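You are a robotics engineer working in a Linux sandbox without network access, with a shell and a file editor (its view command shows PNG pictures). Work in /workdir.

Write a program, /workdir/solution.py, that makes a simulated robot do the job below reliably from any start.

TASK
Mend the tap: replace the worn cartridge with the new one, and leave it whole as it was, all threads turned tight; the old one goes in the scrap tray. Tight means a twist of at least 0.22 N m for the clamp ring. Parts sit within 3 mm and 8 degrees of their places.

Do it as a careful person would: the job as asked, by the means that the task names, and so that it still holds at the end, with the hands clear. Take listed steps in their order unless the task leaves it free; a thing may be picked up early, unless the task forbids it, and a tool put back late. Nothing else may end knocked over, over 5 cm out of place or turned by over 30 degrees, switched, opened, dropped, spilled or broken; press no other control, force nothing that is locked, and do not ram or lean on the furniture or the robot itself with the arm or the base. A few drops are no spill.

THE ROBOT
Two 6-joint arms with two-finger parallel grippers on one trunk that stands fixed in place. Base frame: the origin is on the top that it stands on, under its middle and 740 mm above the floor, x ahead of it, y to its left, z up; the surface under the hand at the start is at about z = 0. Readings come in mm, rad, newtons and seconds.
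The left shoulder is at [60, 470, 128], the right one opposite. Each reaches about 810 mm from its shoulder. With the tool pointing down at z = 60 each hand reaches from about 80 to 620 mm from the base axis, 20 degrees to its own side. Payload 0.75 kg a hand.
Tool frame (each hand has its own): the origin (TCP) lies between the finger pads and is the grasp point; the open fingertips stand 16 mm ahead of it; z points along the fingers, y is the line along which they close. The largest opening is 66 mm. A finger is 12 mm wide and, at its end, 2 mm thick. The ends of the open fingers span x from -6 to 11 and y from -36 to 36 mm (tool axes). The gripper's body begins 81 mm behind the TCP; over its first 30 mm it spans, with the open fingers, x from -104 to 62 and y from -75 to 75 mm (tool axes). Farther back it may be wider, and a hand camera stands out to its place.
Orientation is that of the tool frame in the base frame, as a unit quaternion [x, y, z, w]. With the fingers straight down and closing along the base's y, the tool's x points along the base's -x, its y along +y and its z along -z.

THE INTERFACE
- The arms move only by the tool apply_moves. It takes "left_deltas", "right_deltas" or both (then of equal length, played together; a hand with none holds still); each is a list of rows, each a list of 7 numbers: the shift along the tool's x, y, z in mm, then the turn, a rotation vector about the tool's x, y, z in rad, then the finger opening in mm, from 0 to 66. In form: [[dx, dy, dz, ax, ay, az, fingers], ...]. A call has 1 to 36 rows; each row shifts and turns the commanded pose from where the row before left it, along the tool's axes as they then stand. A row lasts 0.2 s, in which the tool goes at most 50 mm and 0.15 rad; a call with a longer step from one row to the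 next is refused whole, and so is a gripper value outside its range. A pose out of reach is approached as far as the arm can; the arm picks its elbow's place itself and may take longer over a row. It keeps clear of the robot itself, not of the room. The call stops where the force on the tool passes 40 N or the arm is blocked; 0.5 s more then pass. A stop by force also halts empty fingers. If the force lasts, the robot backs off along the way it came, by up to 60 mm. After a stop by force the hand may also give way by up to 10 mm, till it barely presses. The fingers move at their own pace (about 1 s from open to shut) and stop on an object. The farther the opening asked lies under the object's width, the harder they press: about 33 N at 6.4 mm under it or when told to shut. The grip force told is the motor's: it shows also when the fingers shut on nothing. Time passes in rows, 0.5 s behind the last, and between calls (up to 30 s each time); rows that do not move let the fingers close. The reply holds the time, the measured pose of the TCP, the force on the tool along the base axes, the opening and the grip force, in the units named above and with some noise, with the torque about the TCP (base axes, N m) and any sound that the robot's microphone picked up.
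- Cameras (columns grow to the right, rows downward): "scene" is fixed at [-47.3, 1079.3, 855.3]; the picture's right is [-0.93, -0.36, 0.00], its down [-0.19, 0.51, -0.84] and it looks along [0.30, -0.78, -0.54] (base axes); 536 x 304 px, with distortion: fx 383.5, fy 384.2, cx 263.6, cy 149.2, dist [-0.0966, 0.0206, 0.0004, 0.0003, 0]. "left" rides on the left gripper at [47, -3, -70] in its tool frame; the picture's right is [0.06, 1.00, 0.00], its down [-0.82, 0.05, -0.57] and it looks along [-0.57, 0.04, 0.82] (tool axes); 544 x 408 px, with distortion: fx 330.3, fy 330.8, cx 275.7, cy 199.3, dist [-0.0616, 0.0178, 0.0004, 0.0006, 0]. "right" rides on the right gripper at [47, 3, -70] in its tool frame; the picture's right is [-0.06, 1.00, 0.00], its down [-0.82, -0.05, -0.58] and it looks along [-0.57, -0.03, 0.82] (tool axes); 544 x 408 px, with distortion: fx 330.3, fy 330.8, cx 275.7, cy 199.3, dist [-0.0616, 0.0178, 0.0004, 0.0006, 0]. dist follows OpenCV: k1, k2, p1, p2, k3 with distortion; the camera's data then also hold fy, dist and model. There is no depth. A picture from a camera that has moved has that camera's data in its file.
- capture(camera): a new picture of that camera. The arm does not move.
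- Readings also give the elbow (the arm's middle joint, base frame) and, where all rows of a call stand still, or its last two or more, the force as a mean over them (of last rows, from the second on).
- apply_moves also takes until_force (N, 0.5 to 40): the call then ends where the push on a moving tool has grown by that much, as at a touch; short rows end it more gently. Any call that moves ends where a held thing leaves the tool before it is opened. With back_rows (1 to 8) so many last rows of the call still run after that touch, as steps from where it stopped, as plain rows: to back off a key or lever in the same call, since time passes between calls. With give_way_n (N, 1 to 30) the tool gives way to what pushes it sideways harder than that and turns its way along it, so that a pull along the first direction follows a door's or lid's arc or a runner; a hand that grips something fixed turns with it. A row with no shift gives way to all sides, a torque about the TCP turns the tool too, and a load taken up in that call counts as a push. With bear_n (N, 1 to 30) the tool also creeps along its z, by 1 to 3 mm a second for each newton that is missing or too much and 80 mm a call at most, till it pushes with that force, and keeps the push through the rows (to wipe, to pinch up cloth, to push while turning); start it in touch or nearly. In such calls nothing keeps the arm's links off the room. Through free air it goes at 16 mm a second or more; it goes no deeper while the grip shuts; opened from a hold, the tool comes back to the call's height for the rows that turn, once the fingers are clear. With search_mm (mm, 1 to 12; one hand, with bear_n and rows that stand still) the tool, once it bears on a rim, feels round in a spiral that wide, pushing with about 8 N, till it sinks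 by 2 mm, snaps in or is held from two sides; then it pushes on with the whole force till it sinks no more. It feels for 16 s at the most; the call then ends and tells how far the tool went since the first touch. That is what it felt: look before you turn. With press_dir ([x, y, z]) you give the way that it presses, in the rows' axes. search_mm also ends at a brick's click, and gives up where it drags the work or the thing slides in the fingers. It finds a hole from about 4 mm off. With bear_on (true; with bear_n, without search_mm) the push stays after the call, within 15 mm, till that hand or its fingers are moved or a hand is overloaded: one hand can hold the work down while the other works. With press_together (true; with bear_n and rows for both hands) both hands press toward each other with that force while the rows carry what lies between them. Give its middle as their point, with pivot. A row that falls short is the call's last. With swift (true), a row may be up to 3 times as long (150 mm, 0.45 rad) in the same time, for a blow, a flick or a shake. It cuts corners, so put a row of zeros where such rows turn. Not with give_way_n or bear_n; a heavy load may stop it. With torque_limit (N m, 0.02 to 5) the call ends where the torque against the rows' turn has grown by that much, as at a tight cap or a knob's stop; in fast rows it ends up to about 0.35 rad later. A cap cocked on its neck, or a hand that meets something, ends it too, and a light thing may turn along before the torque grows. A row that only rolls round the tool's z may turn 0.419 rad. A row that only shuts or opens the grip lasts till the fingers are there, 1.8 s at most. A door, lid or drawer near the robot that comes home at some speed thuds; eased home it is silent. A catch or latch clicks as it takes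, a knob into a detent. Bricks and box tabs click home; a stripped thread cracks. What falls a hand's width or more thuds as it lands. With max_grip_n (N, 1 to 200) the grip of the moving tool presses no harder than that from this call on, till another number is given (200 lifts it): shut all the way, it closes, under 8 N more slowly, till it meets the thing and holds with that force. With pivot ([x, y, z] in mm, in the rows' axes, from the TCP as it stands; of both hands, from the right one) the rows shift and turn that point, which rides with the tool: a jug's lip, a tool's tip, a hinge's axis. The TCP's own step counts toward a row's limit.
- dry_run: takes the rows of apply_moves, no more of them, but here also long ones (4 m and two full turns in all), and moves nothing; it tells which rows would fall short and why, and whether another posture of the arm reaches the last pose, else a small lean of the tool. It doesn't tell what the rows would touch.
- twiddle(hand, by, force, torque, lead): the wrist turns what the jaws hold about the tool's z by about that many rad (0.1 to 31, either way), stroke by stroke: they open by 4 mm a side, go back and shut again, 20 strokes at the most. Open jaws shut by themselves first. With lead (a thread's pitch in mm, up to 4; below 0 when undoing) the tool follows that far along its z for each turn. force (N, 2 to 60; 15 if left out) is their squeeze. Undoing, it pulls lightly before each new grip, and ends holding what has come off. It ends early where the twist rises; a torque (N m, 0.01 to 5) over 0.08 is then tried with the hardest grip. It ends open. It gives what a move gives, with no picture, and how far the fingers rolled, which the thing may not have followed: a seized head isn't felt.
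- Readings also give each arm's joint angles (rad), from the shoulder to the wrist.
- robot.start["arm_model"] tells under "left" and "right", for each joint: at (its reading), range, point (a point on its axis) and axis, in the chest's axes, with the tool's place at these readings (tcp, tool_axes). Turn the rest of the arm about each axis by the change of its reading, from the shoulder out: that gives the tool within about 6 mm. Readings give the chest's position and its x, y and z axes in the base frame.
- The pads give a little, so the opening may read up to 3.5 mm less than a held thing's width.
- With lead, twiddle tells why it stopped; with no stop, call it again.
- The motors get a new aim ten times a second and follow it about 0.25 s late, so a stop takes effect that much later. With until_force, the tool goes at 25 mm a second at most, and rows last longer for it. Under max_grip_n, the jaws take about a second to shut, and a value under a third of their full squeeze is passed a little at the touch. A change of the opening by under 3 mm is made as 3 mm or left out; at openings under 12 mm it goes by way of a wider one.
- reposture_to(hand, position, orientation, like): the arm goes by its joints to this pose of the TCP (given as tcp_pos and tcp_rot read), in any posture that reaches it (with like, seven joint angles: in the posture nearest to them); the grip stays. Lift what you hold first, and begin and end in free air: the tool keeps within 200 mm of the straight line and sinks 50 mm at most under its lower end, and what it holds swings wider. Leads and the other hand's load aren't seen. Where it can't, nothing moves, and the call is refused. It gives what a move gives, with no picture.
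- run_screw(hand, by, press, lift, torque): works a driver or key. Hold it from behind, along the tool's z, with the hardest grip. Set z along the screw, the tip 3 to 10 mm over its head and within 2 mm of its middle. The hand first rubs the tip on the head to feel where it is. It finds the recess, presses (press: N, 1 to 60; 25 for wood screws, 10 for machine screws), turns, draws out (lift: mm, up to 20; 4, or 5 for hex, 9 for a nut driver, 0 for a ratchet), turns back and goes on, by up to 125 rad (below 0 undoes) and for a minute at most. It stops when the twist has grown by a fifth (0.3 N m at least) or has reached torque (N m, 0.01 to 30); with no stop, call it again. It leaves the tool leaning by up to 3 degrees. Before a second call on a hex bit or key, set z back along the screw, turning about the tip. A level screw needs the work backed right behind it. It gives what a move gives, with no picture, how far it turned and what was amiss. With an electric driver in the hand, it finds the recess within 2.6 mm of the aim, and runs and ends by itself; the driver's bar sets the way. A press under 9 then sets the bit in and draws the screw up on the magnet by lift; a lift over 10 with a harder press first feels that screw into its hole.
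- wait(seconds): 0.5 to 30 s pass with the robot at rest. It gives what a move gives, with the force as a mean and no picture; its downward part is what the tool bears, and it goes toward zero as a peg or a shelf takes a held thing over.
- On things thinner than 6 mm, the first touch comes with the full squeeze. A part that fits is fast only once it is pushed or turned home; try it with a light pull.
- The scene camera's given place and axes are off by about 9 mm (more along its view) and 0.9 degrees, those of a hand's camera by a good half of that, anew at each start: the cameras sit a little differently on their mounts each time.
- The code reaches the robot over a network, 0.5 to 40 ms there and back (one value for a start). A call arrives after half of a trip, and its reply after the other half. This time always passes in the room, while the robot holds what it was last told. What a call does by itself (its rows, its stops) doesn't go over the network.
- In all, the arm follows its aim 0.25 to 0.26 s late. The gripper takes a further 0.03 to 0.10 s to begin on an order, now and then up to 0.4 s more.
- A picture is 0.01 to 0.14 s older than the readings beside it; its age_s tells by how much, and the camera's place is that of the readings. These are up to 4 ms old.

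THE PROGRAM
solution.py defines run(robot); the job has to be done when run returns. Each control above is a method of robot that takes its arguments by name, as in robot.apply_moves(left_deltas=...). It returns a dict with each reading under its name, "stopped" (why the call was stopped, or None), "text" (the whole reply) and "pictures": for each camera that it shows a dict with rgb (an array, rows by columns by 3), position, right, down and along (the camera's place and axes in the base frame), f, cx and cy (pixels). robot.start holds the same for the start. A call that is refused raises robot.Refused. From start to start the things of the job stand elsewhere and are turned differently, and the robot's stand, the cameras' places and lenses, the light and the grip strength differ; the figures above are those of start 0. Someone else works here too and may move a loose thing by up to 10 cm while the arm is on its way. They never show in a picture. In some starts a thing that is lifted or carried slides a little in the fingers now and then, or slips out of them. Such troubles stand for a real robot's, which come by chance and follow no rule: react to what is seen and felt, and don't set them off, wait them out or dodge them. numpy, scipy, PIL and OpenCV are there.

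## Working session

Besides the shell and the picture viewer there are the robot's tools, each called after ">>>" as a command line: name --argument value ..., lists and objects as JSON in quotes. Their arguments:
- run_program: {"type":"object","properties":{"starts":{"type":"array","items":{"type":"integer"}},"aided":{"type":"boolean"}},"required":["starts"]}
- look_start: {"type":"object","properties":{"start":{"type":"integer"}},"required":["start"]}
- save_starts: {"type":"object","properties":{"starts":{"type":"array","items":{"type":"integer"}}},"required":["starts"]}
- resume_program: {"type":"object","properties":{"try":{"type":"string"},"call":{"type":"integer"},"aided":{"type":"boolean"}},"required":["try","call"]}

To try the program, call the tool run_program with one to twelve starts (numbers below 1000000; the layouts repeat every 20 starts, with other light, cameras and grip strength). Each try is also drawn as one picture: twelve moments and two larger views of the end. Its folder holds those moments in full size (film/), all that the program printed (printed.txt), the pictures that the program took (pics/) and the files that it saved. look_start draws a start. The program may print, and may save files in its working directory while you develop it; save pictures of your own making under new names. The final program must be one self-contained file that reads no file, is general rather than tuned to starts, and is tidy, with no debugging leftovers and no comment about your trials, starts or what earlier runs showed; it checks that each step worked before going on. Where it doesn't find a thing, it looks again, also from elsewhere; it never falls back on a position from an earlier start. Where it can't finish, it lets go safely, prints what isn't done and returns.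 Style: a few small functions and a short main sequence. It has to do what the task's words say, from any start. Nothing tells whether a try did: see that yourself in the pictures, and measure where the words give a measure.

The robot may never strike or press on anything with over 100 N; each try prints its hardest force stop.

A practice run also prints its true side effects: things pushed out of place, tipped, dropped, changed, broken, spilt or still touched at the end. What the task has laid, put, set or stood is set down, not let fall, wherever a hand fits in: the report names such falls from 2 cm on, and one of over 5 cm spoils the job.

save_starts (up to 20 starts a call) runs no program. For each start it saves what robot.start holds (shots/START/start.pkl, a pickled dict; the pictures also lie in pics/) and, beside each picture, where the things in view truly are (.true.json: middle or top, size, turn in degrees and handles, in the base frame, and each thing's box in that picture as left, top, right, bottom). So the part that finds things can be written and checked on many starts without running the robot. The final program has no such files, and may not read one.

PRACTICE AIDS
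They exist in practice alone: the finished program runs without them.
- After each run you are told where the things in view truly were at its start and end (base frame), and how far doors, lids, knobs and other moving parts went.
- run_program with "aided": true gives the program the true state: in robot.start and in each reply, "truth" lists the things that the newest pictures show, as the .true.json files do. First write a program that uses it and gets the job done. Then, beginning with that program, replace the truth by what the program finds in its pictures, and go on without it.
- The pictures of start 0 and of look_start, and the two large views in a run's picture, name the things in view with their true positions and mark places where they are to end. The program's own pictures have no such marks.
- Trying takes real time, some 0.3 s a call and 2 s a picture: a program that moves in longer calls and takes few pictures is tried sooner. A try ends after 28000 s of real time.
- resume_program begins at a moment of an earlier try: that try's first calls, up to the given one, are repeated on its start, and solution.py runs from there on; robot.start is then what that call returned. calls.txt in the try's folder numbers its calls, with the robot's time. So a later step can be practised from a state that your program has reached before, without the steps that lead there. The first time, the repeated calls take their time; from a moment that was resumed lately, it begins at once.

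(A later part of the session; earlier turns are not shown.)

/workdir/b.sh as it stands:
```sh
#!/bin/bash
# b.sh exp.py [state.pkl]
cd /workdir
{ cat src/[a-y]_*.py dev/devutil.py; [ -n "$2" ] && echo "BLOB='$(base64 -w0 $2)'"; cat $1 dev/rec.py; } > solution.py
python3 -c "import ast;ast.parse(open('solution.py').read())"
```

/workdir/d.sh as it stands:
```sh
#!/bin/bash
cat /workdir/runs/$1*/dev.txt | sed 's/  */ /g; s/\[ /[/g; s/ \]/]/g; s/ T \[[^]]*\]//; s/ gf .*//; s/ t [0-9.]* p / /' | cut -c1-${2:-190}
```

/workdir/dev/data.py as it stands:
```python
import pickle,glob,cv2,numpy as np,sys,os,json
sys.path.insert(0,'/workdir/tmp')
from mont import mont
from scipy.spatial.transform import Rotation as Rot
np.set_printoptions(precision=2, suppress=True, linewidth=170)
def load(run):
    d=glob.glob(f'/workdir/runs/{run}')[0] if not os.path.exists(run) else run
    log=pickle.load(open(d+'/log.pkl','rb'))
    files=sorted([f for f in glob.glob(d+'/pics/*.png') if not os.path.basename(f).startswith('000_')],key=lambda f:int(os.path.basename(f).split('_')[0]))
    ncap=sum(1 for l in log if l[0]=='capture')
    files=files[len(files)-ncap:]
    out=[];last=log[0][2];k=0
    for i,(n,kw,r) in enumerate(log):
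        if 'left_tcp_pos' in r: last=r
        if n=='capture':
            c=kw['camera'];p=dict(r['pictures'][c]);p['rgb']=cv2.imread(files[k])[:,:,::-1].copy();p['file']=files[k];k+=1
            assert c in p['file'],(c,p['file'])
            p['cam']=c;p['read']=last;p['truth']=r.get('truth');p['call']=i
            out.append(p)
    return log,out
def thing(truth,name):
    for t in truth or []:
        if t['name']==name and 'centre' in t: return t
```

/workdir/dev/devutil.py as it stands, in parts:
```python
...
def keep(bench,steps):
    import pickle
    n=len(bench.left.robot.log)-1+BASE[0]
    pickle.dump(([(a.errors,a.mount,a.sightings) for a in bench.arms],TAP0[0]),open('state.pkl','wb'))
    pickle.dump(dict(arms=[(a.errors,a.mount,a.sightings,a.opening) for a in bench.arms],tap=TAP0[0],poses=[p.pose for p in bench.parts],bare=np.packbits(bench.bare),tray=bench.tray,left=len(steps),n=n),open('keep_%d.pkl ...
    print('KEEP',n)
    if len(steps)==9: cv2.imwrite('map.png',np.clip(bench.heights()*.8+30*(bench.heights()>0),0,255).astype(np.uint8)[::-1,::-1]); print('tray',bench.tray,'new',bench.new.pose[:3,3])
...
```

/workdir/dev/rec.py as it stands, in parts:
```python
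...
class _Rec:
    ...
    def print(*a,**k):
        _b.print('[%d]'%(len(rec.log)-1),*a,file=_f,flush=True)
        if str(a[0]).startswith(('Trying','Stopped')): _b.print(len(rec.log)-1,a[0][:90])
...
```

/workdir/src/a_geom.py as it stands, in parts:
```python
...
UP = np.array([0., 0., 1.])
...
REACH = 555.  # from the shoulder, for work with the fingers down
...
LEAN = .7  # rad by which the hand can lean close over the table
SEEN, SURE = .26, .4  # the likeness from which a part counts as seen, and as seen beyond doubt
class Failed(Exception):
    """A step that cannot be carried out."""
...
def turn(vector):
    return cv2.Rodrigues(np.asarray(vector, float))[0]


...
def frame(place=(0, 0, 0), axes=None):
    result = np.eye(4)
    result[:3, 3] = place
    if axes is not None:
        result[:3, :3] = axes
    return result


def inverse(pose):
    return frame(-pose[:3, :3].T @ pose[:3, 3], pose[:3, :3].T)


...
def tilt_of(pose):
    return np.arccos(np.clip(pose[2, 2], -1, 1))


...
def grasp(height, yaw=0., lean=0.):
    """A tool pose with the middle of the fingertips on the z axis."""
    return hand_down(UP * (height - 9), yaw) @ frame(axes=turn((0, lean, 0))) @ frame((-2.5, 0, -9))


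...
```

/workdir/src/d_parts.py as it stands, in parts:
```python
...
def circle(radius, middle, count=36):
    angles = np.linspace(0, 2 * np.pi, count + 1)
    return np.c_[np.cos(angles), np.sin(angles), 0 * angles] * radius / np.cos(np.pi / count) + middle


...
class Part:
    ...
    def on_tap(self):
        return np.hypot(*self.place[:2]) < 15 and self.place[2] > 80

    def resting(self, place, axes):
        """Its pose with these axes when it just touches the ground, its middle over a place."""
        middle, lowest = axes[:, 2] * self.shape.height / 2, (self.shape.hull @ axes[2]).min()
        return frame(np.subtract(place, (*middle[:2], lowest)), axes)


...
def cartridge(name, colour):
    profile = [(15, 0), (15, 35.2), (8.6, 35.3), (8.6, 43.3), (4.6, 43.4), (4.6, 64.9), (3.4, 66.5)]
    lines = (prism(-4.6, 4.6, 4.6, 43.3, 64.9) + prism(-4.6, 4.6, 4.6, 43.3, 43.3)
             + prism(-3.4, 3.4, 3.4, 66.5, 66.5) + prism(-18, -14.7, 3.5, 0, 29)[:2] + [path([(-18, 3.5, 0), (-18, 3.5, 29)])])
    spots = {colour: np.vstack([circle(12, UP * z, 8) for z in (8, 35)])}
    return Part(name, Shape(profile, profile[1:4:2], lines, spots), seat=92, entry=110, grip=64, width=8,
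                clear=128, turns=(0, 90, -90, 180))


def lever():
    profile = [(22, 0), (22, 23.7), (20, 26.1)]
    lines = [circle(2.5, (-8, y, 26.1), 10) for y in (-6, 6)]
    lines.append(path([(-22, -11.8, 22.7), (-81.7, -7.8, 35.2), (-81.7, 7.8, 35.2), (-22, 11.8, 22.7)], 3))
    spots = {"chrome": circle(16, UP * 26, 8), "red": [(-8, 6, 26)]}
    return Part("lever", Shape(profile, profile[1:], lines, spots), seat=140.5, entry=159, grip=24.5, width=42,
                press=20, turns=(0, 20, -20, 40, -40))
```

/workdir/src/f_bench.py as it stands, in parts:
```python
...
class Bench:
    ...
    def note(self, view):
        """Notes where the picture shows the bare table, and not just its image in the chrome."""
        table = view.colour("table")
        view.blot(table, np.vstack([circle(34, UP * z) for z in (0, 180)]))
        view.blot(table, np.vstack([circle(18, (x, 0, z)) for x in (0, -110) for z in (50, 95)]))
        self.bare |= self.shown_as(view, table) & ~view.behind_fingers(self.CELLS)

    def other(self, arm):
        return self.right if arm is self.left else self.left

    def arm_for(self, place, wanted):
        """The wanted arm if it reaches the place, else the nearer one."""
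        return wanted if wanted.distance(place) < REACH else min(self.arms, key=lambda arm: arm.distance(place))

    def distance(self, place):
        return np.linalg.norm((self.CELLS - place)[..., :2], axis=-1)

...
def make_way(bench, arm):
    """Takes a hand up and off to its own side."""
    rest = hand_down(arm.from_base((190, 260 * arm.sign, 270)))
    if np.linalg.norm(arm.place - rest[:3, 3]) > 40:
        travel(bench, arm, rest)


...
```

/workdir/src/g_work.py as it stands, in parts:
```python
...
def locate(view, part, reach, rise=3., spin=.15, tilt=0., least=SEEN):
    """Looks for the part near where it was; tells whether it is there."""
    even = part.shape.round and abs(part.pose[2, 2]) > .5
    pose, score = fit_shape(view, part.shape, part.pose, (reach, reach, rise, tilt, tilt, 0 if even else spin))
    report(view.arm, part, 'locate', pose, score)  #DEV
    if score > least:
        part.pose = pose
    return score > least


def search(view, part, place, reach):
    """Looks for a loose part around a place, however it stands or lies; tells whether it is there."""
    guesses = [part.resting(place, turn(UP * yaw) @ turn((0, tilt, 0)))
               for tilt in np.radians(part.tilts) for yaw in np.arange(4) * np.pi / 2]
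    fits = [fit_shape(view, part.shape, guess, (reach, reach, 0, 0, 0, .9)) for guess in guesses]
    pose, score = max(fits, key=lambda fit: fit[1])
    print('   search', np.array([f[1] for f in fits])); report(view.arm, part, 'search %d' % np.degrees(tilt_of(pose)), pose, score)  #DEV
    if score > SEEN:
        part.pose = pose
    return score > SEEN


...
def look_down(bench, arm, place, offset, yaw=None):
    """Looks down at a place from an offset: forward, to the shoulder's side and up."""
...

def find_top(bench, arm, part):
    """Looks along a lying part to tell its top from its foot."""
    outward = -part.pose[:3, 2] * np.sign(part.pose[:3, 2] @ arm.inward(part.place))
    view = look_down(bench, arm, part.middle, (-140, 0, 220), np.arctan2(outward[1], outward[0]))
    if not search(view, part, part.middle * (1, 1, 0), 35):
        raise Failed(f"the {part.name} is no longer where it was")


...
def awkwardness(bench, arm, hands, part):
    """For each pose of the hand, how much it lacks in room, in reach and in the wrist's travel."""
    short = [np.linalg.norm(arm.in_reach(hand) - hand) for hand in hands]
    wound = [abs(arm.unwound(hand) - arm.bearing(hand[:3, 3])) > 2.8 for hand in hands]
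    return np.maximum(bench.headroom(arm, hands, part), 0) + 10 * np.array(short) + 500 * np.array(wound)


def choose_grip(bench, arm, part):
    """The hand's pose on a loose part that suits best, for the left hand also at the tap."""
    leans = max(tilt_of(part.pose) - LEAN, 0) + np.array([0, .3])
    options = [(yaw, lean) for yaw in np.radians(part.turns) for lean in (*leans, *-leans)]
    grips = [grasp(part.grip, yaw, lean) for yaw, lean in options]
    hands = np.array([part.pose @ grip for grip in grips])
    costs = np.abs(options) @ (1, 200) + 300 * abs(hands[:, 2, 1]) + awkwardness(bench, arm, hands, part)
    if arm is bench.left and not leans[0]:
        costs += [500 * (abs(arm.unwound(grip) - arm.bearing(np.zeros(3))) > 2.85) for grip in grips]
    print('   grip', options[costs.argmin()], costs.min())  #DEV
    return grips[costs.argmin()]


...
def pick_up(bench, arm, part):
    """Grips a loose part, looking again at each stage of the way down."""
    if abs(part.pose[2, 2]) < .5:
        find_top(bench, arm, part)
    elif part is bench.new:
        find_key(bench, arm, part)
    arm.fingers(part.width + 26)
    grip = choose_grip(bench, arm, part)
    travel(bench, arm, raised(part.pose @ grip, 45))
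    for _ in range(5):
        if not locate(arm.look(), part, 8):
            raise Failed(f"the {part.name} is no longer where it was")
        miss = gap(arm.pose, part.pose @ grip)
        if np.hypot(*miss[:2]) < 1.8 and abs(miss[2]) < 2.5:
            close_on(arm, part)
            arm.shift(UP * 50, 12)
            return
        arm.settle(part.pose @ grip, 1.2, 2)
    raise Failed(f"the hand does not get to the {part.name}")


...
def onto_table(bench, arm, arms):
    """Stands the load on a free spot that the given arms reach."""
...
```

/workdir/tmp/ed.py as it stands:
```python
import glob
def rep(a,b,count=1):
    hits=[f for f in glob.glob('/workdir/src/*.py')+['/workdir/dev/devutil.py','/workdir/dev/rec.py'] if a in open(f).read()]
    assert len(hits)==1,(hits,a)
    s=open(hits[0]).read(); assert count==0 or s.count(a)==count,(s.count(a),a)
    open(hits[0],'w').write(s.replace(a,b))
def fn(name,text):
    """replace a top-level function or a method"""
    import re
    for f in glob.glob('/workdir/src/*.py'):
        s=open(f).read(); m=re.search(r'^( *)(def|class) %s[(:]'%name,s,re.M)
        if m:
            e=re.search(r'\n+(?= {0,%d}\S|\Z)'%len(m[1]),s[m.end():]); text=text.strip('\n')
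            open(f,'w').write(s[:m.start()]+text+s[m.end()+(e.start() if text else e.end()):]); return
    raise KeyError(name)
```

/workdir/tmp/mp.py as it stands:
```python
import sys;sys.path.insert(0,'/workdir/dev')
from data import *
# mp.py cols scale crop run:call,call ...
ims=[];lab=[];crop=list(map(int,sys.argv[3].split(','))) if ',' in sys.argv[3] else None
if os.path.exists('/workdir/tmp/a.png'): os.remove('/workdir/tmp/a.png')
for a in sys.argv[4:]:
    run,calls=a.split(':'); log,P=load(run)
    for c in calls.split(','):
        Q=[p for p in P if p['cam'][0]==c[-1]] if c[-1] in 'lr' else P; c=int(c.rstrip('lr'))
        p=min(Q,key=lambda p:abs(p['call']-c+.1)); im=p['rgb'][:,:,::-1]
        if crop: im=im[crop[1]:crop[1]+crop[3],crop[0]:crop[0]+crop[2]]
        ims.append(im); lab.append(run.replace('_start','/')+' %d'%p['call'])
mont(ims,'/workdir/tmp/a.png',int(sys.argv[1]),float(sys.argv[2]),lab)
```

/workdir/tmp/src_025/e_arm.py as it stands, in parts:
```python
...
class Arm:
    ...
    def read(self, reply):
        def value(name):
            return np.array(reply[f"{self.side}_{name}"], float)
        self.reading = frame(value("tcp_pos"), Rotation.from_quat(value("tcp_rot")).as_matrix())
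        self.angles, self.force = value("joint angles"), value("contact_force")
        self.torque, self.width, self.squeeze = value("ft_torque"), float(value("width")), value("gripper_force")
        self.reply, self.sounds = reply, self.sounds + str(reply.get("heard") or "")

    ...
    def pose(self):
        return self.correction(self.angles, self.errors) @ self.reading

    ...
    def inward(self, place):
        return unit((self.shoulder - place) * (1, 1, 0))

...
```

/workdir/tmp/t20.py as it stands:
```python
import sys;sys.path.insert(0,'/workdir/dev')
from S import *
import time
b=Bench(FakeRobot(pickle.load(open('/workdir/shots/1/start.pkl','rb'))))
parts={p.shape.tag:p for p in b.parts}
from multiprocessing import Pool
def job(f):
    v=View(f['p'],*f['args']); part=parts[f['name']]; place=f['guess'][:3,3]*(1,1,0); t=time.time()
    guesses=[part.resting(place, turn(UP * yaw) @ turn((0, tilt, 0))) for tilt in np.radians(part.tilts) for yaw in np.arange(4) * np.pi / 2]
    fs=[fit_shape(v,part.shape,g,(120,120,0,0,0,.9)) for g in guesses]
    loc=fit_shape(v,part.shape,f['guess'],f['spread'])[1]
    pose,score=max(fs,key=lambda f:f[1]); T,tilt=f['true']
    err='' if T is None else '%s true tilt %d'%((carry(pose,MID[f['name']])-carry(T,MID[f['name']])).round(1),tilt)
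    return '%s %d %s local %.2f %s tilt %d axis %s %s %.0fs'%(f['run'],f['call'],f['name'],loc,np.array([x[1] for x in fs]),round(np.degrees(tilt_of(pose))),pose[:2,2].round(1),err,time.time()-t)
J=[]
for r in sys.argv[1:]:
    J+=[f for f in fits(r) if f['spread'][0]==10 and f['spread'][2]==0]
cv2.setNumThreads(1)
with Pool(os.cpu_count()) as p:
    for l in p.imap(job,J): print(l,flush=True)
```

```bash
cd /workdir/tmp && cat > e31.py <<'E'
from ed import *
rep("clear=128, turns=(0, 90, -90, 180))","clear=128, turns=(0, 90, -90, 180), tilts=(0, 90))")
rep("press=20, turns=(0, 20, -20, 40, -40))","press=20, turns=(0, 20, -20, 40, -40), tilts=(0,))")
E
python3 e31.py; cd ..; OMP_NUM_THREADS=1 timeout 570 python3 tmp/t20.py $(ls runs | grep -E '^02[45]_' | grep -v 132) > tmp/t20.txt; sort -k3,3 -s tmp/t20.txt | sed 's/  */ /g; s/_start//' | awk '{print}' | cut -c1-150 | grep -v ' ring ' | head -130
```

```text
024100 406 lever local 0.53 [0.52 0.04 0.16 0.14] tilt 0 axis [ 0. -0.] [-0.3 -0.5 0. ] true tilt 0 3s
024102 395 lever local 0.54 [0.53 0.11 0.14 0.16] tilt 0 axis [ 0. -0.] [-0.4 0. 0. ] true tilt 0 2s
024117 388 lever local 0.54 [0.54 0.07 0.14 0.15] tilt 0 axis [0. 0.] [ 0.9 -0.9 0. ] true tilt 0 3s
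024118 377 lever local 0.54 [0.54 0.15 0.09 0.16] tilt 0 axis [ 0. -0.] [0.2 1.8 0. ] true tilt 0 3s
024119 392 lever local 0.52 [0.52 0.14 0.12 0.12] tilt 0 axis [-0. 0.] [ 0.5 -1.4 -0. ] true tilt 0 3s
024120 389 lever local 0.51 [0.5 0.16 0.18 0.18] tilt 0 axis [0. 0.] [-2.7 -1.3 0. ] true tilt 0 3s
024121 360 lever local 0.53 [0.54 0.17 0.13 0.14] tilt 0 axis [-0. 0.] [ 0.2 0.6 -0. ] true tilt 0 3s
024122 383 lever local 0.55 [0.55 0.15 0.16 0.16] tilt 0 axis [-0. -0.] [ 1.3 0.6 -0. ] true tilt 0 3s
024123 410 lever local 0.52 [ 0.52 -0.04 0.14 0.14] tilt 0 axis [-0. -0.] [-0.1 -0.1 -0. ] true tilt 0 3s
024124 398 lever local 0.48 [0.48 0.12 0.15 0.15] tilt 0 axis [ 0. -0.] [-0.6 -1. 0. ] true tilt 0 3s
024125 356 lever local 0.46 [0.46 0.16 0.14 0.17] tilt 0 axis [-0. -0.] [-1.5 -2. -0. ] true tilt 0 3s
024126 399 lever local 0.49 [0.48 0.09 0.09 0.14] tilt 0 axis [0. 0.] [1.2 0.2 0. ] true tilt 0 3s
025127 398 lever local 0.52 [0.52 0.15 0.13 0.13] tilt 0 axis [-0. 0.] [-0.3 -0.8 -0. ] true tilt 0 3s
025128 377 lever local 0.54 [0.54 0.07 0.13 0.13] tilt 0 axis [ 0. -0.] [0.6 0. 0. ] true tilt 0 3s
025129 383 lever local 0.49 [0.49 0.14 0.15 0.16] tilt 0 axis [ 0. -0.] [-0.1 -0.7 0. ] true tilt 0 3s
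025130 360 lever local 0.49 [0.49 0.13 0.16 0.14] tilt 0 axis [-0. 0.] [-1.4 -0.7 -0. ] true tilt 0 3s
025131 424 lever local 0.55 [0.54 0.03 0.2 0.2 ] tilt 0 axis [-0. -0.] [ 0.2 -0.1 -0. ] true tilt 0 3s
025133 362 lever local 0.57 [0.57 0.13 0.13 0.15] tilt 0 axis [ 0. -0.] [2.1 1.3 0. ] true tilt 0 3s
025134 401 lever local 0.56 [0.55 0.05 0.1 0.13] tilt 0 axis [-0. 0.] [ 0.7 -0.3 -0. ] true tilt 0 2s
025135 386 lever local 0.49 [0.49 0.11 0.15 0.15] tilt 0 axis [-0. -0.] [-0.8 -0.1 -0. ] true tilt 0 2s
025136 419 lever local 0.54 [0.54 0.09 0.15 0.18] tilt 0 axis [-0. 0.] [-2.7 -0.2 -0. ] true tilt 0 2s
025137 401 lever local 0.51 [0.51 0.09 0.14 0.15] tilt 0 axis [ 0. -0.] [0.1 0.1 0. ] true tilt 0 3s
025138 369 lever local 0.56 [0.56 0.14 0.13 0.13] tilt 0 axis [-0. -0.] [-0.5 1.4 -0. ] true tilt 0 3s
024100 224 new local 0.47 [0.47 0.47 0.47 0.48 0.17 0.18 0.17 0.17] tilt 0 axis [0. 0.] [-2.1 0.9 0.3] true tilt 0 4s
024100 252 new local 0.40 [0.4 0.4 0.41 0.41 0.13 0.16 0.17 0.15] tilt 0 axis [ 0. -0.] [-3.4 1.6 0.3] true tilt 0 4s
024102 226 new local 0.42 [0.41 0.41 0.41 0.42 0.17 0.15 0.15 0.15] tilt 0 axis [-0. -0.] [-2.1 2. 0.2] true tilt 0 4s
024102 253 new local 0.42 [0.41 0.41 0.39 0.4 0.15 0.14 0.13 0.15] tilt 0 axis [-0. -0.] [-0.3 1.1 0.2] true tilt 0 4s
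024117 225 new local 0.43 [0.43 0.43 0.43 0.42 0.17 0.16 0.14 0.13] tilt 0 axis [0. 0.] [-1.5 0.6 0.3] true tilt 0 3s
024117 252 new local 0.44 [0.44 0.41 0.41 0.41 0.16 0.14 0.14 0.15] tilt 0 axis [ 0. -0.] [ 0.4 -1.7 0.3] true tilt 0 3s
024118 214 new local 0.39 [0.41 0.42 0.39 0.39 0.13 0.14 0.13 0.13] tilt 0 axis [-0. -0.] [ 1.1 -0.6 0.2] true tilt 0 4s
024119 218 new local 0.39 [0.37 0.36 0.41 0.39 0.15 0.18 0.17 0.15] tilt 0 axis [ 0. -0.] [ 0.1 -1.1 0.2] true tilt 0 4s
024119 244 new local 0.43 [0.42 0.4 0.44 0.43 0.15 0.16 0.15 0.14] tilt 0 axis [ 0. -0.] [-3. 0.5 0.2] true tilt 0 4s
024120 214 new local 0.40 [0.42 0.41 0.41 0.42 0.14 0.15 0.15 0.16] tilt 0 axis [-0. -0.] [-0.5 0.8 0.3] true tilt 0 4s
024120 241 new local 0.43 [0.43 0.43 0.43 0.43 0.15 0.13 0.12 0.15] tilt 0 axis [-0. -0.] [-2.2 -1.7 0.3] true tilt 0 4s
024121 190 new local 0.40 [0.41 0.42 0.42 0.43 0.14 0.15 0.16 0.16] tilt 0 axis [ 0. -0.] [-0. -1.3 0.3] true tilt 0 5s
024121 217 new local 0.41 [0.4 0.4 0.41 0.41 0.15 0.18 0.18 0.14] tilt 0 axis [ 0. -0.] [-0.5 -0.5 0.3] true tilt 0 5s
024122 210 new local 0.38 [0.37 0.38 0.37 0.38 0.13 0.13 0.15 0.15] tilt 0 axis [0. 0.] [-1.3 1.2 0.2] true tilt 0 4s
024122 238 new local 0.45 [0.42 0.44 0.41 0.41 0.15 0.14 0.15 0.14] tilt 0 axis [-0. -0.] [0.3 1.2 0.3] true tilt 0 4s
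024123 214 new local 0.39 [0.38 0.39 0.38 0.38 0.15 0.17 0.15 0.13] tilt 0 axis [0. 0.] [-1.6 -1. 0.3] true tilt 0 4s
024123 241 new local 0.43 [0.4 0.39 0.43 0.4 0.18 0.14 0.15 0.13] tilt 0 axis [-0. 0.] [-1.6 -1.4 0.3] true tilt 0 4s
024124 218 new local 0.41 [0.4 0.4 0.37 0.36 0.14 0.14 0.14 0.14] tilt 0 axis [-0. 0.] [-0.4 -3.4 0.2] true tilt 0 5s
024124 247 new local 0.43 [0.43 0.43 0.42 0.41 0.16 0.13 0.14 0.13] tilt 0 axis [ 0. -0.] [-0.5 -2.5 0.3] true tilt 0 4s
024125 214 new local 0.38 [0.38 0.38 0.37 0.36 0.11 0.13 0.13 0.12] tilt 0 axis [-0. -0.] [-0.5 -1.3 0.3] true tilt 0 4s
024126 229 new local 0.40 [0.39 0.38 0.38 0.4 0.12 0.17 0.13 0.12] tilt 0 axis [ 0. -0.] [ 1. -1.8 0.2] true tilt 0 4s
024126 257 new local 0.43 [0.41 0.4 0.42 0.4 0.13 0.16 0.14 0.13] tilt 0 axis [-0. 0.] [-0.3 -0.3 0.3] true tilt 0 4s
025127 213 new local 0.42 [0.41 0.41 0.42 0.44 0.15 0.14 0.14 0.15] tilt 0 axis [0. 0.] [-0.5 -1. 0.2] true tilt 0 4s
025127 240 new local 0.44 [0.41 0.39 0.39 0.43 0.13 0.13 0.13 0.16] tilt 0 axis [0. 0.] [-1.2 -0.3 0.3] true tilt 0 4s
025128 213 new local 0.45 [0.45 0.44 0.43 0.45 0.18 0.18 0.15 0.16] tilt 0 axis [-0. -0.] [-2.5 -2.7 0.2] true tilt 0 4s
025128 239 new local 0.44 [0.41 0.42 0.4 0.44 0.13 0.14 0.14 0.18] tilt 0 axis [0. 0.] [-0.7 0.1 0.2] true tilt 0 4s
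025129 231 new local 0.42 [0.42 0.42 0.42 0.44 0.12 0.15 0.13 0.14] tilt 0 axis [-0. 0.] [-1.9 -1.1 0.3] true tilt 0 4s
025130 219 new local 0.37 [0.36 0.37 0.35 0.39 0.16 0.14 0.13 0.15] tilt 0 axis [-0. -0.] [-1.1 -1.1 0.3] true tilt 0 4s
025131 247 new local 0.41 [0.41 0.41 0.42 0.44 0.14 0.14 0.14 0.15] tilt 0 axis [0. 0.] [ 1.1 -1. 0.2] true tilt 0 4s
025131 273 new local 0.44 [0.42 0.42 0.4 0.44 0.15 0.14 0.12 0.18] tilt 0 axis [ 0. -0.] [ 0.2 -2.8 0.3] true tilt 0 5s
025133 218 new local 0.40 [0.41 0.41 0.4 0.41 0.16 0.14 0.14 0.17] tilt 0 axis [ 0. -0.] [1.9 0.7 0.2] true tilt 0 4s
025134 219 new local 0.45 [0.44 0.43 0.46 0.42 0.13 0.13 0.14 0.13] tilt 0 axis [-0. -0.] [-0.3 -1.2 0.3] true tilt 0 4s
025134 253 new local 0.40 [0.4 0.39 0.4 0.39 0.11 0.13 0.15 0.15] tilt 0 axis [0. 0.] [-1.2 -1. 0.2] true tilt 0 4s
025135 218 new local 0.43 [0.43 0.43 0.43 0.45 0.14 0.17 0.16 0.17] tilt 0 axis [-0. -0.] [ 0.4 -1.4 0.3] true tilt 0 4s
025135 245 new local 0.42 [0.39 0.38 0.37 0.41 0.13 0.15 0.15 0.15] tilt 0 axis [ 0. -0.] [-0.2 -1.6 0.3] true tilt 0 4s
025136 242 new local 0.45 [0.44 0.45 0.43 0.43 0.14 0.14 0.15 0.11] tilt 0 axis [-0. -0.] [ 0.6 -4.2 0.2] true tilt 0 3s
025136 270 new local 0.41 [0.4 0.41 0.41 0.39 0.12 0.13 0.12 0.13] tilt 0 axis [-0. 0.] [ 1.4 -2.5 0.3] true tilt 0 4s
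025137 226 new local 0.44 [0.44 0.43 0.42 0.42 0.15 0.12 0.13 0.13] tilt 0 axis [-0. -0.] [-0.3 -0.6 0.2] true tilt 0 4s
025137 255 new local 0.44 [0.44 0.41 0.41 0.41 0.14 0.14 0.13 0.12] tilt 0 axis [0. 0.] [-0.3 -0.9 0.3] true tilt 0 4s
025138 219 new local 0.40 [0.41 0.42 0.39 0.39 0.16 0.15 0.15 0.15] tilt 0 axis [0. 0.] [0.4 0.8 0.3] true tilt 0 4s
024100 356 shroud local 0.45 [0.46 0.45 0.45 0.45 0.24 0.38 0.2 0. 0.34 0.33 0.33 0.34] tilt 0 axis [0. 0.] [-0.3 -0.8 -0. ] true tilt 0 6s
024102 351 shroud local 0.52 [0.54 0.53 0.53 0.53 0.28 0.28 0.22 0.29 0.35 0.36 0.35 0.36] tilt 0 axis [0. 0.] [ 0.3 0.8 -0. ] true tilt 0 6s
024117 341 shroud local 0.46 [0.46 0.47 0.46 0.46 0.28 0.26 0.28 0.31 0.32 0.34 0.33 0.34] tilt 0 axis [-0. -0.] [ 1.8 1.3 -0. ] true tilt 0 6s
024118 332 shroud local 0.41 [0.43 0.43 0.43 0.44 0. 0.23 0.2 0.22 0.31 0.31 0.3 0.3 ] tilt 0 axis [-0. -0.] [-1.1 3.1 -0. ] true tilt 0 6s
024119 345 shroud local 0.46 [0.47 0.47 0.48 0.47 0.25 0.23 0.2 0.23 0.29 0.29 0.29 0.3 ] tilt 0 axis [ 0. -0.] [ 3.3 -2.4 0. ] true tilt 0 6s
024120 338 shroud local 0.46 [0.46 0.47 0.46 0.46 0.25 0.27 0.24 0.25 0.38 0.38 0.39 0.39] tilt 0 axis [-0. -0.] [-1.1 -1.3 0. ] true tilt 0 7s
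024121 311 shroud local 0.45 [0.46 0.46 0.46 0.46 0.3 0.28 0.22 0.3 0.37 0.36 0.37 0.37] tilt 0 axis [-0. -0.] [-0.1 0.7 0. ] true tilt 0 7s
024122 337 shroud local 0.48 [0.48 0.48 0.49 0.48 0.3 0.3 0.23 0.28 0.3 0.3 0.3 0.3 ] tilt 0 axis [-0. 0.] [2.1 1.2 0. ] true tilt 0 7s
024123 348 shroud local 0.45 [0.45 0.45 0.45 0.45 0.25 0.21 0.18 0.23 0.34 0.34 0.34 0.34] tilt 0 axis [-0. 0.] [0.7 1.6 0. ] true tilt 0 7s
024124 350 shroud local 0.41 [0.43 0.43 0.43 0.43 0.27 0.48 0.12 0.26 0.32 0.33 0.32 0.32] tilt 90 axis [0.2 1. ] [ 93.2 -57.5 2.2] true tilt 0 6s
024125 310 shroud local 0.46 [0.47 0.46 0.46 0.46 0.22 0.26 0.23 0.25 0.35 0.34 0.35 0.35] tilt 0 axis [-0. -0.] [-1.2 -0.7 -0. ] true tilt 0 6s
024126 353 shroud local 0.52 [0.54 0.53 0.53 0.53 0.28 0.26 0.21 0.22 0.37 0.38 0.37 0.37] tilt 0 axis [-0. 0.] [ 1.4 1.1 -0. ] true tilt 0 6s
025127 340 shroud local 0.46 [0.47 0.47 0.47 0.47 0.29 0.29 0.22 0.28 0.32 0.32 0.32 0.32] tilt 0 axis [0. 0.] [ 0.1 -0.7 -0. ] true tilt 0 7s
025127 347 shroud local -0.28 [0.51 0.51 0.5 0.52 0.27 0.25 0.2 0.29 0.37 0.36 0.38 0.4 ] tilt 0 axis [-0. -0.] [ 0.4 0.1 -0. ] true tilt 0 7s
025128 333 shroud local 0.48 [0.47 0.47 0.47 0.48 0.29 0.26 0.21 0.27 0.29 0.29 0.3 0.3 ] tilt 0 axis [0. 0.] [1.4 0.5 0. ] true tilt 0 7s
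025129 330 shroud local 0.50 [0.49 0.5 0.49 0.5 0.21 0.21 0.26 0.25 0.37 0.37 0.37 0.37] tilt 0 axis [0. 0.] [ 0.6 0.2 -0. ] true tilt 0 6s
025130 314 shroud local 0.44 [0.44 0.45 0.44 0.44 0.25 0.23 0.22 0.26 0.35 0.36 0.35 0.36] tilt 0 axis [ 0. -0.] [-0. -0.7 0. ] true tilt 0 6s
025131 377 shroud local 0.51 [0.51 0.51 0.51 0.51 0.28 0.28 0.33 0.29 0.38 0.38 0.38 0.37] tilt 0 axis [-0. -0.] [-0.3 -1. -0. ] true tilt 0 6s
025133 314 shroud local 0.47 [0.46 0.46 0.47 0.46 0.28 0.24 0.21 0.22 0.31 0.31 0.3 0.32] tilt 0 axis [ 0. -0.] [2.9 0.3 0. ] true tilt 0 6s
025134 358 shroud local 0.45 [0.46 0.45 0.45 0.45 0.24 0.24 0.13 0.24 0.28 0.27 0.28 0.27] tilt 0 axis [ 0. -0.] [2. 0.1 0. ] true tilt 0 6s
025135 339 shroud local 0.45 [0.46 0.45 0.46 0.47 0.21 0.24 0.15 0. 0.33 0.33 0.32 0.33] tilt 0 axis [0. 0.] [-0.1 1.3 0. ] true tilt 0 5s
025136 372 shroud local 0.45 [0.46 0.45 0.45 0.45 0.31 0.26 0.21 0.23 0.34 0.33 0.33 0.33] tilt 0 axis [-0. -0.] [-3.5 -0.2 0. ] true tilt 0 6s
025137 355 shroud local 0.46 [0.47 0.46 0.45 0.46 0.3 0.23 0.24 0.25 0.33 0.33 0.33 0.33] tilt 0 axis [-0. -0.] [0.3 0. 0. ] true tilt 0 6s
025138 323 shroud local 0.45 [0.45 0.45 0.45 0.45 0.05 0.26 0.23 0.26 0.38 0.37 0.37 0.38] tilt 0 axis [ 0. -0.] [-0. 2.5 -0. ] true tilt 0 7s
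024100 198 worn local 0.44 [0.44 0.41 0.41 0.4 0.14 0.16 0.11 0.13] tilt 0 axis [0. 0.] [-2. -2.8 0.3] true tilt 0 3s
024102 181 worn local 0.42 [0.42 0.42 0.38 0.41 0.18 0.2 0.13 0.17] tilt 0 axis [-0. -0.] [ 3.1 -5.5 0.2] true tilt 0 4s
024117 198 worn local 0.47 [0.47 0.45 0.46 0.45 0.18 0.24 0.15 0.23] tilt 0 axis [-0. 0.] [1.2 0.4 0.3] true tilt 0 4s
024118 188 worn local 0.45 [0.44 0.42 0.41 0.41 0.21 0.2 0.18 0.2 ] tilt 0 axis [ 0. -0.] [-1.3 -1.6 0.3] true tilt 0 4s
024119 191 worn local 0.45 [0.46 0.44 0.46 0.44 0.2 0.21 0.16 0.18] tilt 0 axis [ 0. -0.] [ 0.4 -0.9 0.3] true tilt 0 4s
024120 182 worn local 0.45 [0.45 0.44 0.42 0.43 0.14 0.13 0.13 0.15] tilt 0 axis [-0. 0.] [ 0.6 -0.4 0.2] true tilt 0 4s
024122 182 worn local 0.44 [0.44 0.43 0.41 0.43 0.2 0.22 0.15 0.21] tilt 0 axis [-0. -0.] [ 0.9 -2.8 0.2] true tilt 0 4s
024123 185 worn local 0.47 [0.47 0.45 0.45 0.44 0.2 0.15 0.14 0.13] tilt 0 axis [0. 0.] [0.7 1.1 0.3] true tilt 0 4s
024124 191 worn local 0.47 [0.47 0.42 0.46 0.43 0.22 0.25 0.24 0.21] tilt 0 axis [ 0. -0.] [-1. -0.6 0.3] true tilt 0 4s
024125 185 worn local 0.45 [0.46 0.43 0.44 0.43 0.18 0.15 0.14 0.12] tilt 0 axis [ 0. -0.] [0. 2.2 0.2] true tilt 0 4s
024126 203 worn local 0.41 [0.41 0.39 0.39 0.39 0.22 0.25 0.17 0.17] tilt 0 axis [-0. 0.] [ 0.3 -2. 0.2] true tilt 0 4s
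025127 178 worn local 0.49 [0.49 0.45 0.47 0.46 0.19 0.2 0.17 0.19] tilt 0 axis [ 0. -0.] [ 0.7 -0.5 0.3] true tilt 0 4s
025128 185 worn local 0.42 [0.42 0.4 0.39 0.39 0.2 0.24 0.16 0.22] tilt 0 axis [-0. -0.] [ 0.2 -1.6 0.2] true tilt 0 5s
025129 199 worn local 0.47 [0.47 0.43 0.43 0.43 0.18 0.24 0.19 0.17] tilt 0 axis [0. 0.] [ 0.4 -1.5 0.3] true tilt 0 4s
025130 182 worn local 0.45 [0.44 0.42 0.41 0.41 0.2 0.24 0.23 0.18] tilt 0 axis [-0. -0.] [ 0.6 -1.9 0.2] true tilt 0 5s
025131 214 worn local 0.44 [0.44 0.42 0.43 0.41 0.23 0.24 0.18 0.23] tilt 0 axis [ 0. -0.] [ 0.6 -0.5 0.3] true tilt 0 5s
025133 189 worn local 0.43 [0.43 0.42 0.43 0.41 0.14 0.15 0.14 0.13] tilt 0 axis [ 0. -0.] [-0.3 1.2 0.3] true tilt 0 4s
025134 191 worn local 0.46 [0.46 0.46 0.46 0.45 0.19 0.22 0.24 0.2 ] tilt 0 axis [-0. 0.] [ 0.5 -1.6 0.3] true tilt 0 4s
025135 184 worn local 0.47 [0.47 0.44 0.44 0.45 0.2 0.24 0.25 0.18] tilt 0 axis [0. 0.] [ 0.5 -3.1 0.2] true tilt 0 4s
025136 210 worn local 0.44 [0.45 0.43 0.42 0.43 0.15 0.23 0.17 0.16] tilt 0 axis [ 0. -0.] [-1.2 -3.4 0.2] true tilt 0 4s
025137 192 worn local 0.48 [0.48 0.44 0.47 0.44 0.18 0.22 0.16 0.22] tilt 0 axis [-0. 0.] [-0.1 -1.6 0.2] true tilt 0 4s
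025138 187 worn local 0.45 [0.44 0.42 0.41 0.41 0.22 0.18 0.21 0.17] tilt 0 axis [ 0. -0.] [ 0.1 -1.4 0.3] true tilt 0 4s
```

```bash
cd /workdir; grep ' ring ' tmp/t20.txt | sed 's/  */ /g; s/_start//' | cut -c1-120 | awk '{print $1,$2,$5,$6,$10,$11,$12,$13,$14,$18,$19,$20}' | column -c 200; python3 tmp/mp.py 2 1 - 024_start124:350 024_start100:356
```

```text
bash: column: command not found
```

View /workdir/tmp/a.png

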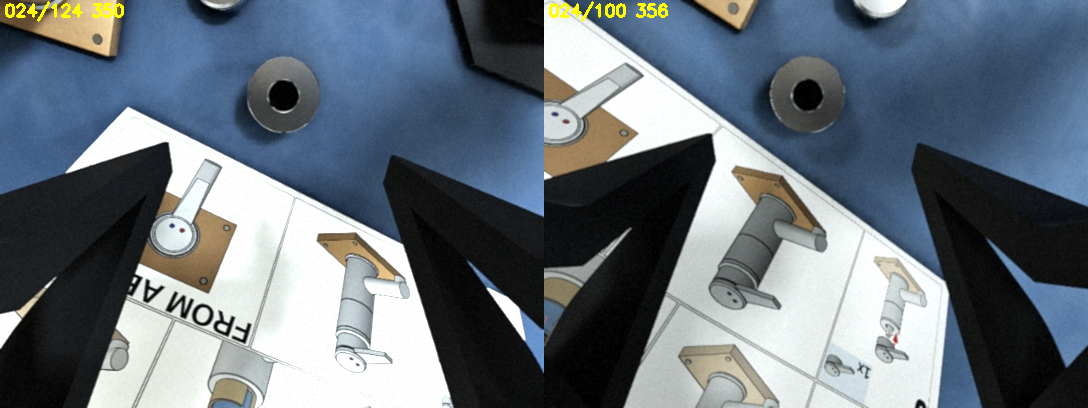

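```bash
cd /workdir; grep ' ring ' tmp/t20.txt | sed 's/  */ /g; s/_start//' | cut -c1-120 | awk '{print $1,$2,$5,$6,$10,$11,$12,$13,$14,$19}' | paste - - 
```

```text
024100 291 0.74 [0.74 0.2 0.25 0.21 0.22 0.42 0	024102 295 0.70 [0.7 0.28 0.19 0.29 0.2 0.44 0
024117 288 0.69 [0.69 0.11 0.21 0.22 0.21 0.41 0	024118 251 0.64 [0.64 0.32 0.26 0.2 0.2 0.33 0
024119 284 0.61 [0.62 0.3 0.22 0.18 0.3 0.41 0	024120 279 0.68 [0.68 0.29 0.21 0.2 0.24 0.44 0
024121 256 0.73 [0.72 0.4 0.2 0.34 0.21 0.43 0	024122 276 0.68 [0.69 0.28 0.21 0.28 0.3 0.36 0
024123 280 0.68 [0.68 0.26 0.2 0.35 0.2 0.43 0	024124 286 0.71 [0.7 0.24 0.24 0.21 0.24 0.44 0
024125 251 0.72 [0.72 0.21 0.25 0.21 0.21 0.4 0	024126 294 0.69 [0.7 0.27 0.21 0.3 0.21 0.37 0
025127 277 0.66 [0.66 0.37 0.21 0.36 0.23 0.43 0	025128 276 0.69 [0.68 0.33 0.22 0.27 0.22 0.39 tilt
025129 270 0.72 [0.73 0.22 0.22 0.27 0.19 0.4 tilt	025130 256 0.73 [0.74 0.25 0.22 0.25 0.2 0.4 0
025131 310 0.71 [0.71 0.23 0.21 0.25 0.22 0.39 0	025131 317 -0.23 [0.64 0.28 0.27 0.25 0.18 0.4 0
025133 255 0.58 [0.6 0.29 0.19 0.15 0.3 0.34 0	025134 296 0.67 [0.67 0.18 0.19 0.17 0.19 0.37 0
025135 282 0.71 [0.72 0.18 0.19 0.21 0.19 0.36 0	025136 309 0.62 [0.64 0.27 0.23 0.21 0.21 0.35 0
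025137 293 0.67 [0.67 0.14 0.2 0.35 0.29 0.41 0	025138 257 0.64 [0.65 0.25 0.25 0.27 0.25 0.37 0
025138 264 -0.28 [0.66 0.29 0.26 0.21 0.28 0.36 0	
```

```bash
cd /workdir/tmp && cat > e32.py <<'E'
from ed import *
fn('find_top','')
fn('find','''
def look_closer(bench, arm, part):
    """Looks at a part again, along its axis if it lies, which tells its top from its foot."""
    outward = -part.pose[:3, 2] * np.sign(part.pose[:3, 2] @ arm.inward(part.place))
    back, yaw = (140, np.arctan2(outward[1], outward[0])) if part.lies() else (50, None)
    return search(look_down(bench, arm, part.middle, (-back, 0, 220), yaw), part, part.middle, 35)


def find(bench, arm, part):
    """Finds a loose part, looking at further places until it shows."""
    last, arm.opening = part.middle, 66.
    around = [place for place in [*circle(90, last, 4)[1:], *circle(220, last, 8)[1:]]
              if 200 < arm.distance(place) < REACH + 80]
    for place in [last] + around:
        view = look_down(bench, arm, place, (-30, 0, 270))
        bench.note(view)
        if locate(view, part, 10, 0, .8, least=SURE):
            return
        if search(view, part, place, 120) and look_closer(bench, arm, part):
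            return
    part.pose = frame(last * (1, 1, 0))
    raise Failed(f"the {part.name} is nowhere to be seen")
''')
rep("part.resting(place, turn(UP * yaw) @ turn((0, tilt, 0)))","part.resting(place * (1, 1, 0), turn(UP * yaw) @ turn((0, tilt, 0)))")
rep("max(fits, key=lambda fit: fit[1])","max(fits, key=lambda fit: fit[1] + .08 * abs(fit[0][2, 2]))  # flat drawings pass for lying parts")
rep("    even = part.shape.round and abs(part.pose[2, 2]) > .5","    even = part.shape.round and not part.lies()")
rep('''    def resting(self''','''    def lies(self):
        return abs(self.pose[2, 2]) < .5

    def resting(self''')
rep('''    if abs(part.pose[2, 2]) < .5:
        find_top(bench, arm, part)
    elif part is bench.new:
''','''    if part is bench.new and not part.lies():
''')
E
python3 e32.py; cd ..; cat > dev/topple.py <<'E'
VERB=True
PLAN={'ring':1,'shroud':1,'new':1,'worn':1}
_bring=bring
def topple(bench,part,times):
    global choose_grip,landing
    cg,ld=choose_grip,landing
    def choose_grip(bench,arm,part):
        l=tilt_of(part.pose)+LEAN
        options=[(yaw,lean) for yaw in np.radians(part.turns) for lean in (l,-l)]
        grips=[grasp(part.grip,yaw,lean) for yaw,lean in options]
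        hands=np.array([part.pose@g for g in grips])
        costs=np.random.default_rng(int(part.place[1]**2)).random(len(hands))+300*abs(hands[:,2,1])+awkwardness(bench,arm,hands,part)
        print('   topple grip',options[costs.argmin()],costs.min())
        return grips[costs.argmin()]
    def landing(bench,arm,place):
        lean=np.arctan2(arm.held[0,2],-arm.held[2,2])
        sloping=arm.held[:3,:3].T@turn((0,np.sign(lean)*LEAN,0))@-UP
        now=(arm.pose@arm.held)[:3,:3]
        axes=Rotation.align_vectors([UP],[now@sloping])[0].as_matrix()@now
        poses=[arm.load.resting(place,turn(UP*a)@axes) for a in np.radians([0,30,-30,60,-60,90,-90,135,-135,180])]
        costs=awkwardness(bench,arm,[p@inverse(arm.held) for p in poses],arm.load)
        return poses[np.argmin(costs+np.arange(len(poses)))]
    try:
        for k in range(times):
            arm=bench.arm_for(part.place,bench.left); make_way(bench,bench.other(arm))
            print('TOPPLE',part.name); find(bench,arm,part); pick_up(bench,arm,part); onto_table(bench,arm,(arm,))
    finally: choose_grip,landing=cg,ld
    print('TOPPLED')
def bring(bench,step,part):
    n=part.name.split()[0]
    if step is not to_table and PLAN.get(n):
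        if part.on_tap(): _bring(bench,to_table,part)
        topple(bench,part,PLAN.pop(n))
        keep(bench,[0]*{'worn':6,'new':5,'ring':4,'shroud':3}[n])
    _bring(bench,step,part)
E
sed "s/^PLAN=.*/PLAN={'ring':1,'shroud':1}/" dev/topple.py > tmp/tp.py; ls runs/025_start128/*.pkl; ./b.sh tmp/tp.py runs/025_start128/keep_272.pkl
```

```text
runs/025_start128/fits.pkl
runs/025_start128/keep_103.pkl
runs/025_start128/keep_155.pkl
runs/025_start128/keep_211.pkl
runs/025_start128/keep_272.pkl
runs/025_start128/keep_329.pkl
runs/025_start128/keep_373.pkl
runs/025_start128/keep_412.pkl
runs/025_start128/keep_49.pkl
runs/025_start128/keep_76.pkl
runs/025_start128/log.pkl
runs/025_start128/state.pkl
```

>>> resume_program --try "025_start128" --call 272 --aided true

```text
start 128: the program ran to its end; ended at 395 s after 10 calls; force stops 0; side effects: none; picture: runs/026_start128/film.png
truly, at the start (base frame, mm): new cartridge middle [285.0, -36.0, 33.0], turned 162.0 degrees; tap lever middle [220.0, 100.0, 157.0], turned -90.0 degrees; chrome shroud middle [250.0, 100.0, 115.0], turned -90.0 degrees; scrap tray top [137.0, -86.0, 4.0], turned 25.0 degrees; leaflet middle [480.0, 394.0, 133.0], turned -82.0 degrees; scrap tray middle [137.0, -86.0, 13.0], turned 25.0 degrees
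truly, at the end (base frame, mm): new cartridge middle [249.0, 99.0, 126.0], turned -89.0 degrees; tap lever middle [192.0, 230.0, 18.0], turned -90.0 degrees; clamp ring middle [309.0, 231.0, 17.0], turned -161.0 degrees; chrome shroud middle [221.0, 320.0, 23.0], turned -91.0 degrees; worn cartridge middle [136.0, -87.0, 37.0], turned -68.0 degrees; scrap tray top [137.0, -86.0, 4.0], turned 25.0 degrees; leaflet middle [480.0, 394.0, 133.0], turned -82.0 degrees; scrap tray middle [137.0, -86.0, 13.0], turned 25.0 degrees
10 Stopped, as the ring is no longer where it was. Not done:
```

```bash
cd /workdir; ./d.sh 026_start128 150; python3 tmp/mp.py 2 1 - 026_start128:4,10
```

```text
[0] KEEP 272
[0] TOPPLE ring
[4] locate ring l 0.67 [59.7 130.7 -0.] tilt [-0. -0.] ERR [0.7 -0.3 -0.] yaw 0 | true tilt 0 
[5] topple grip (np.float64(0.0), np.float64(-0.7000009144506449)) 0.6319147082261841
[7] locate ring l 0.39 [58.7 130.5 0.1] tilt [-0. -0.] ERR [-0.3 -0.5 0.1] yaw 0 | true tilt 0 
[9] settle 2 [-0.18 -0.52 -0.18] [0.15 -0.23 0.14]
[10] locate ring l 0.25 [57.4 130.7 -2.9] tilt [-0. -0.] ERR [-1.6 -0.3 -2.9] yaw 0 | true tilt 0 
[10] Stopped, as the ring is no longer where it was. Not done: ring to_tap, shroud to_tap, lever to_tap, worn cartridge to_tray
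```

View /workdir/tmp/a.png

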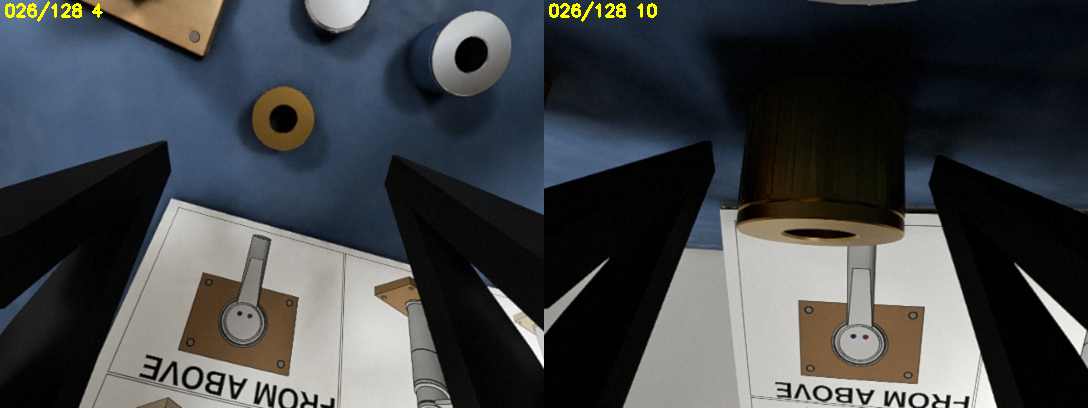

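```bash
cd /workdir/tmp && cat > e33.py <<'E'
from ed import *
rep('''    costs = np.abs(options) @ (1, 200) + 300 * abs(hands[:, 2, 1]) + awkwardness(bench, arm, hands, part)
''','''    costs = np.abs(options) @ (1, 200) + 300 * abs(hands[:, 2, 1]) + awkwardness(bench, arm, hands, part)
    costs += [80 * (lean < -LEAN) for _, lean in options]  # the camera would see only its flank
''')
E
python3 e33.py; cd ..; python3 - <<'E'
s=open('dev/topple.py').read()
s=s.replace("global choose_grip,landing\n    cg,ld=choose_grip,landing","global choose_grip,landing,SEEN,ground_is\n    cg,ld,gi=choose_grip,landing,ground_is; SEEN=.15; ground_is=lambda *a:True")
s=s.replace("finally: choose_grip,landing=cg,ld","finally: choose_grip,landing,ground_is=cg,ld,gi; SEEN=.26").replace("for lean in (l,-l)]","for lean in (l,)]")
open('dev/topple.py','w').write(s)
E
sed "s/^PLAN=.*/PLAN={'ring':1,'shroud':1}/" dev/topple.py > tmp/tp.py; ./b.sh tmp/tp.py runs/025_start128/keep_272.pkl
```

```text
(no output)
```

>>> resume_program --try "025_start128" --call 272 --aided true

```text
start 128: the program ran to its end; ended at 521 s after 67 calls; force stops 0; side effects: none; picture: runs/027_start128/film.png
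truly, at the start (base frame, mm): new cartridge middle [285.0, -36.0, 33.0], turned 162.0 degrees; tap lever middle [220.0, 100.0, 157.0], turned -90.0 degrees; chrome shroud middle [250.0, 100.0, 115.0], turned -90.0 degrees; scrap tray top [137.0, -86.0, 4.0], turned 25.0 degrees; leaflet middle [480.0, 394.0, 133.0], turned -82.0 degrees; scrap tray middle [137.0, -86.0, 13.0], turned 25.0 degrees
truly, at the end (base frame, mm): new cartridge middle [249.0, 99.0, 126.0], turned -89.0 degrees; tap lever middle [192.0, 230.0, 18.0], turned -90.0 degrees; clamp ring middle [312.0, 244.0, 21.0], turned 92.0 degrees; chrome shroud middle [221.0, 320.0, 23.0], turned -91.0 degrees; worn cartridge middle [136.0, -87.0, 37.0], turned -68.0 degrees; scrap tray top [137.0, -86.0, 4.0], turned 25.0 degrees; leaflet middle [480.0, 394.0, 133.0], turned -82.0 degrees; scrap tray middle [137.0, -86.0, 13.0], turned 25.0 degrees
32 Trying again: the ring is no longer where it was.
39 Trying again: the ring is no longer where it was.
46 Trying again: the ring is no longer where it was.
53 Trying again: the ring is no longer where it was.
60 Trying again: the ring is no longer where it was.
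67 Trying again: the ring is no longer where it was.
67 Stopped, as the ring is no longer where it was. Not done:
```

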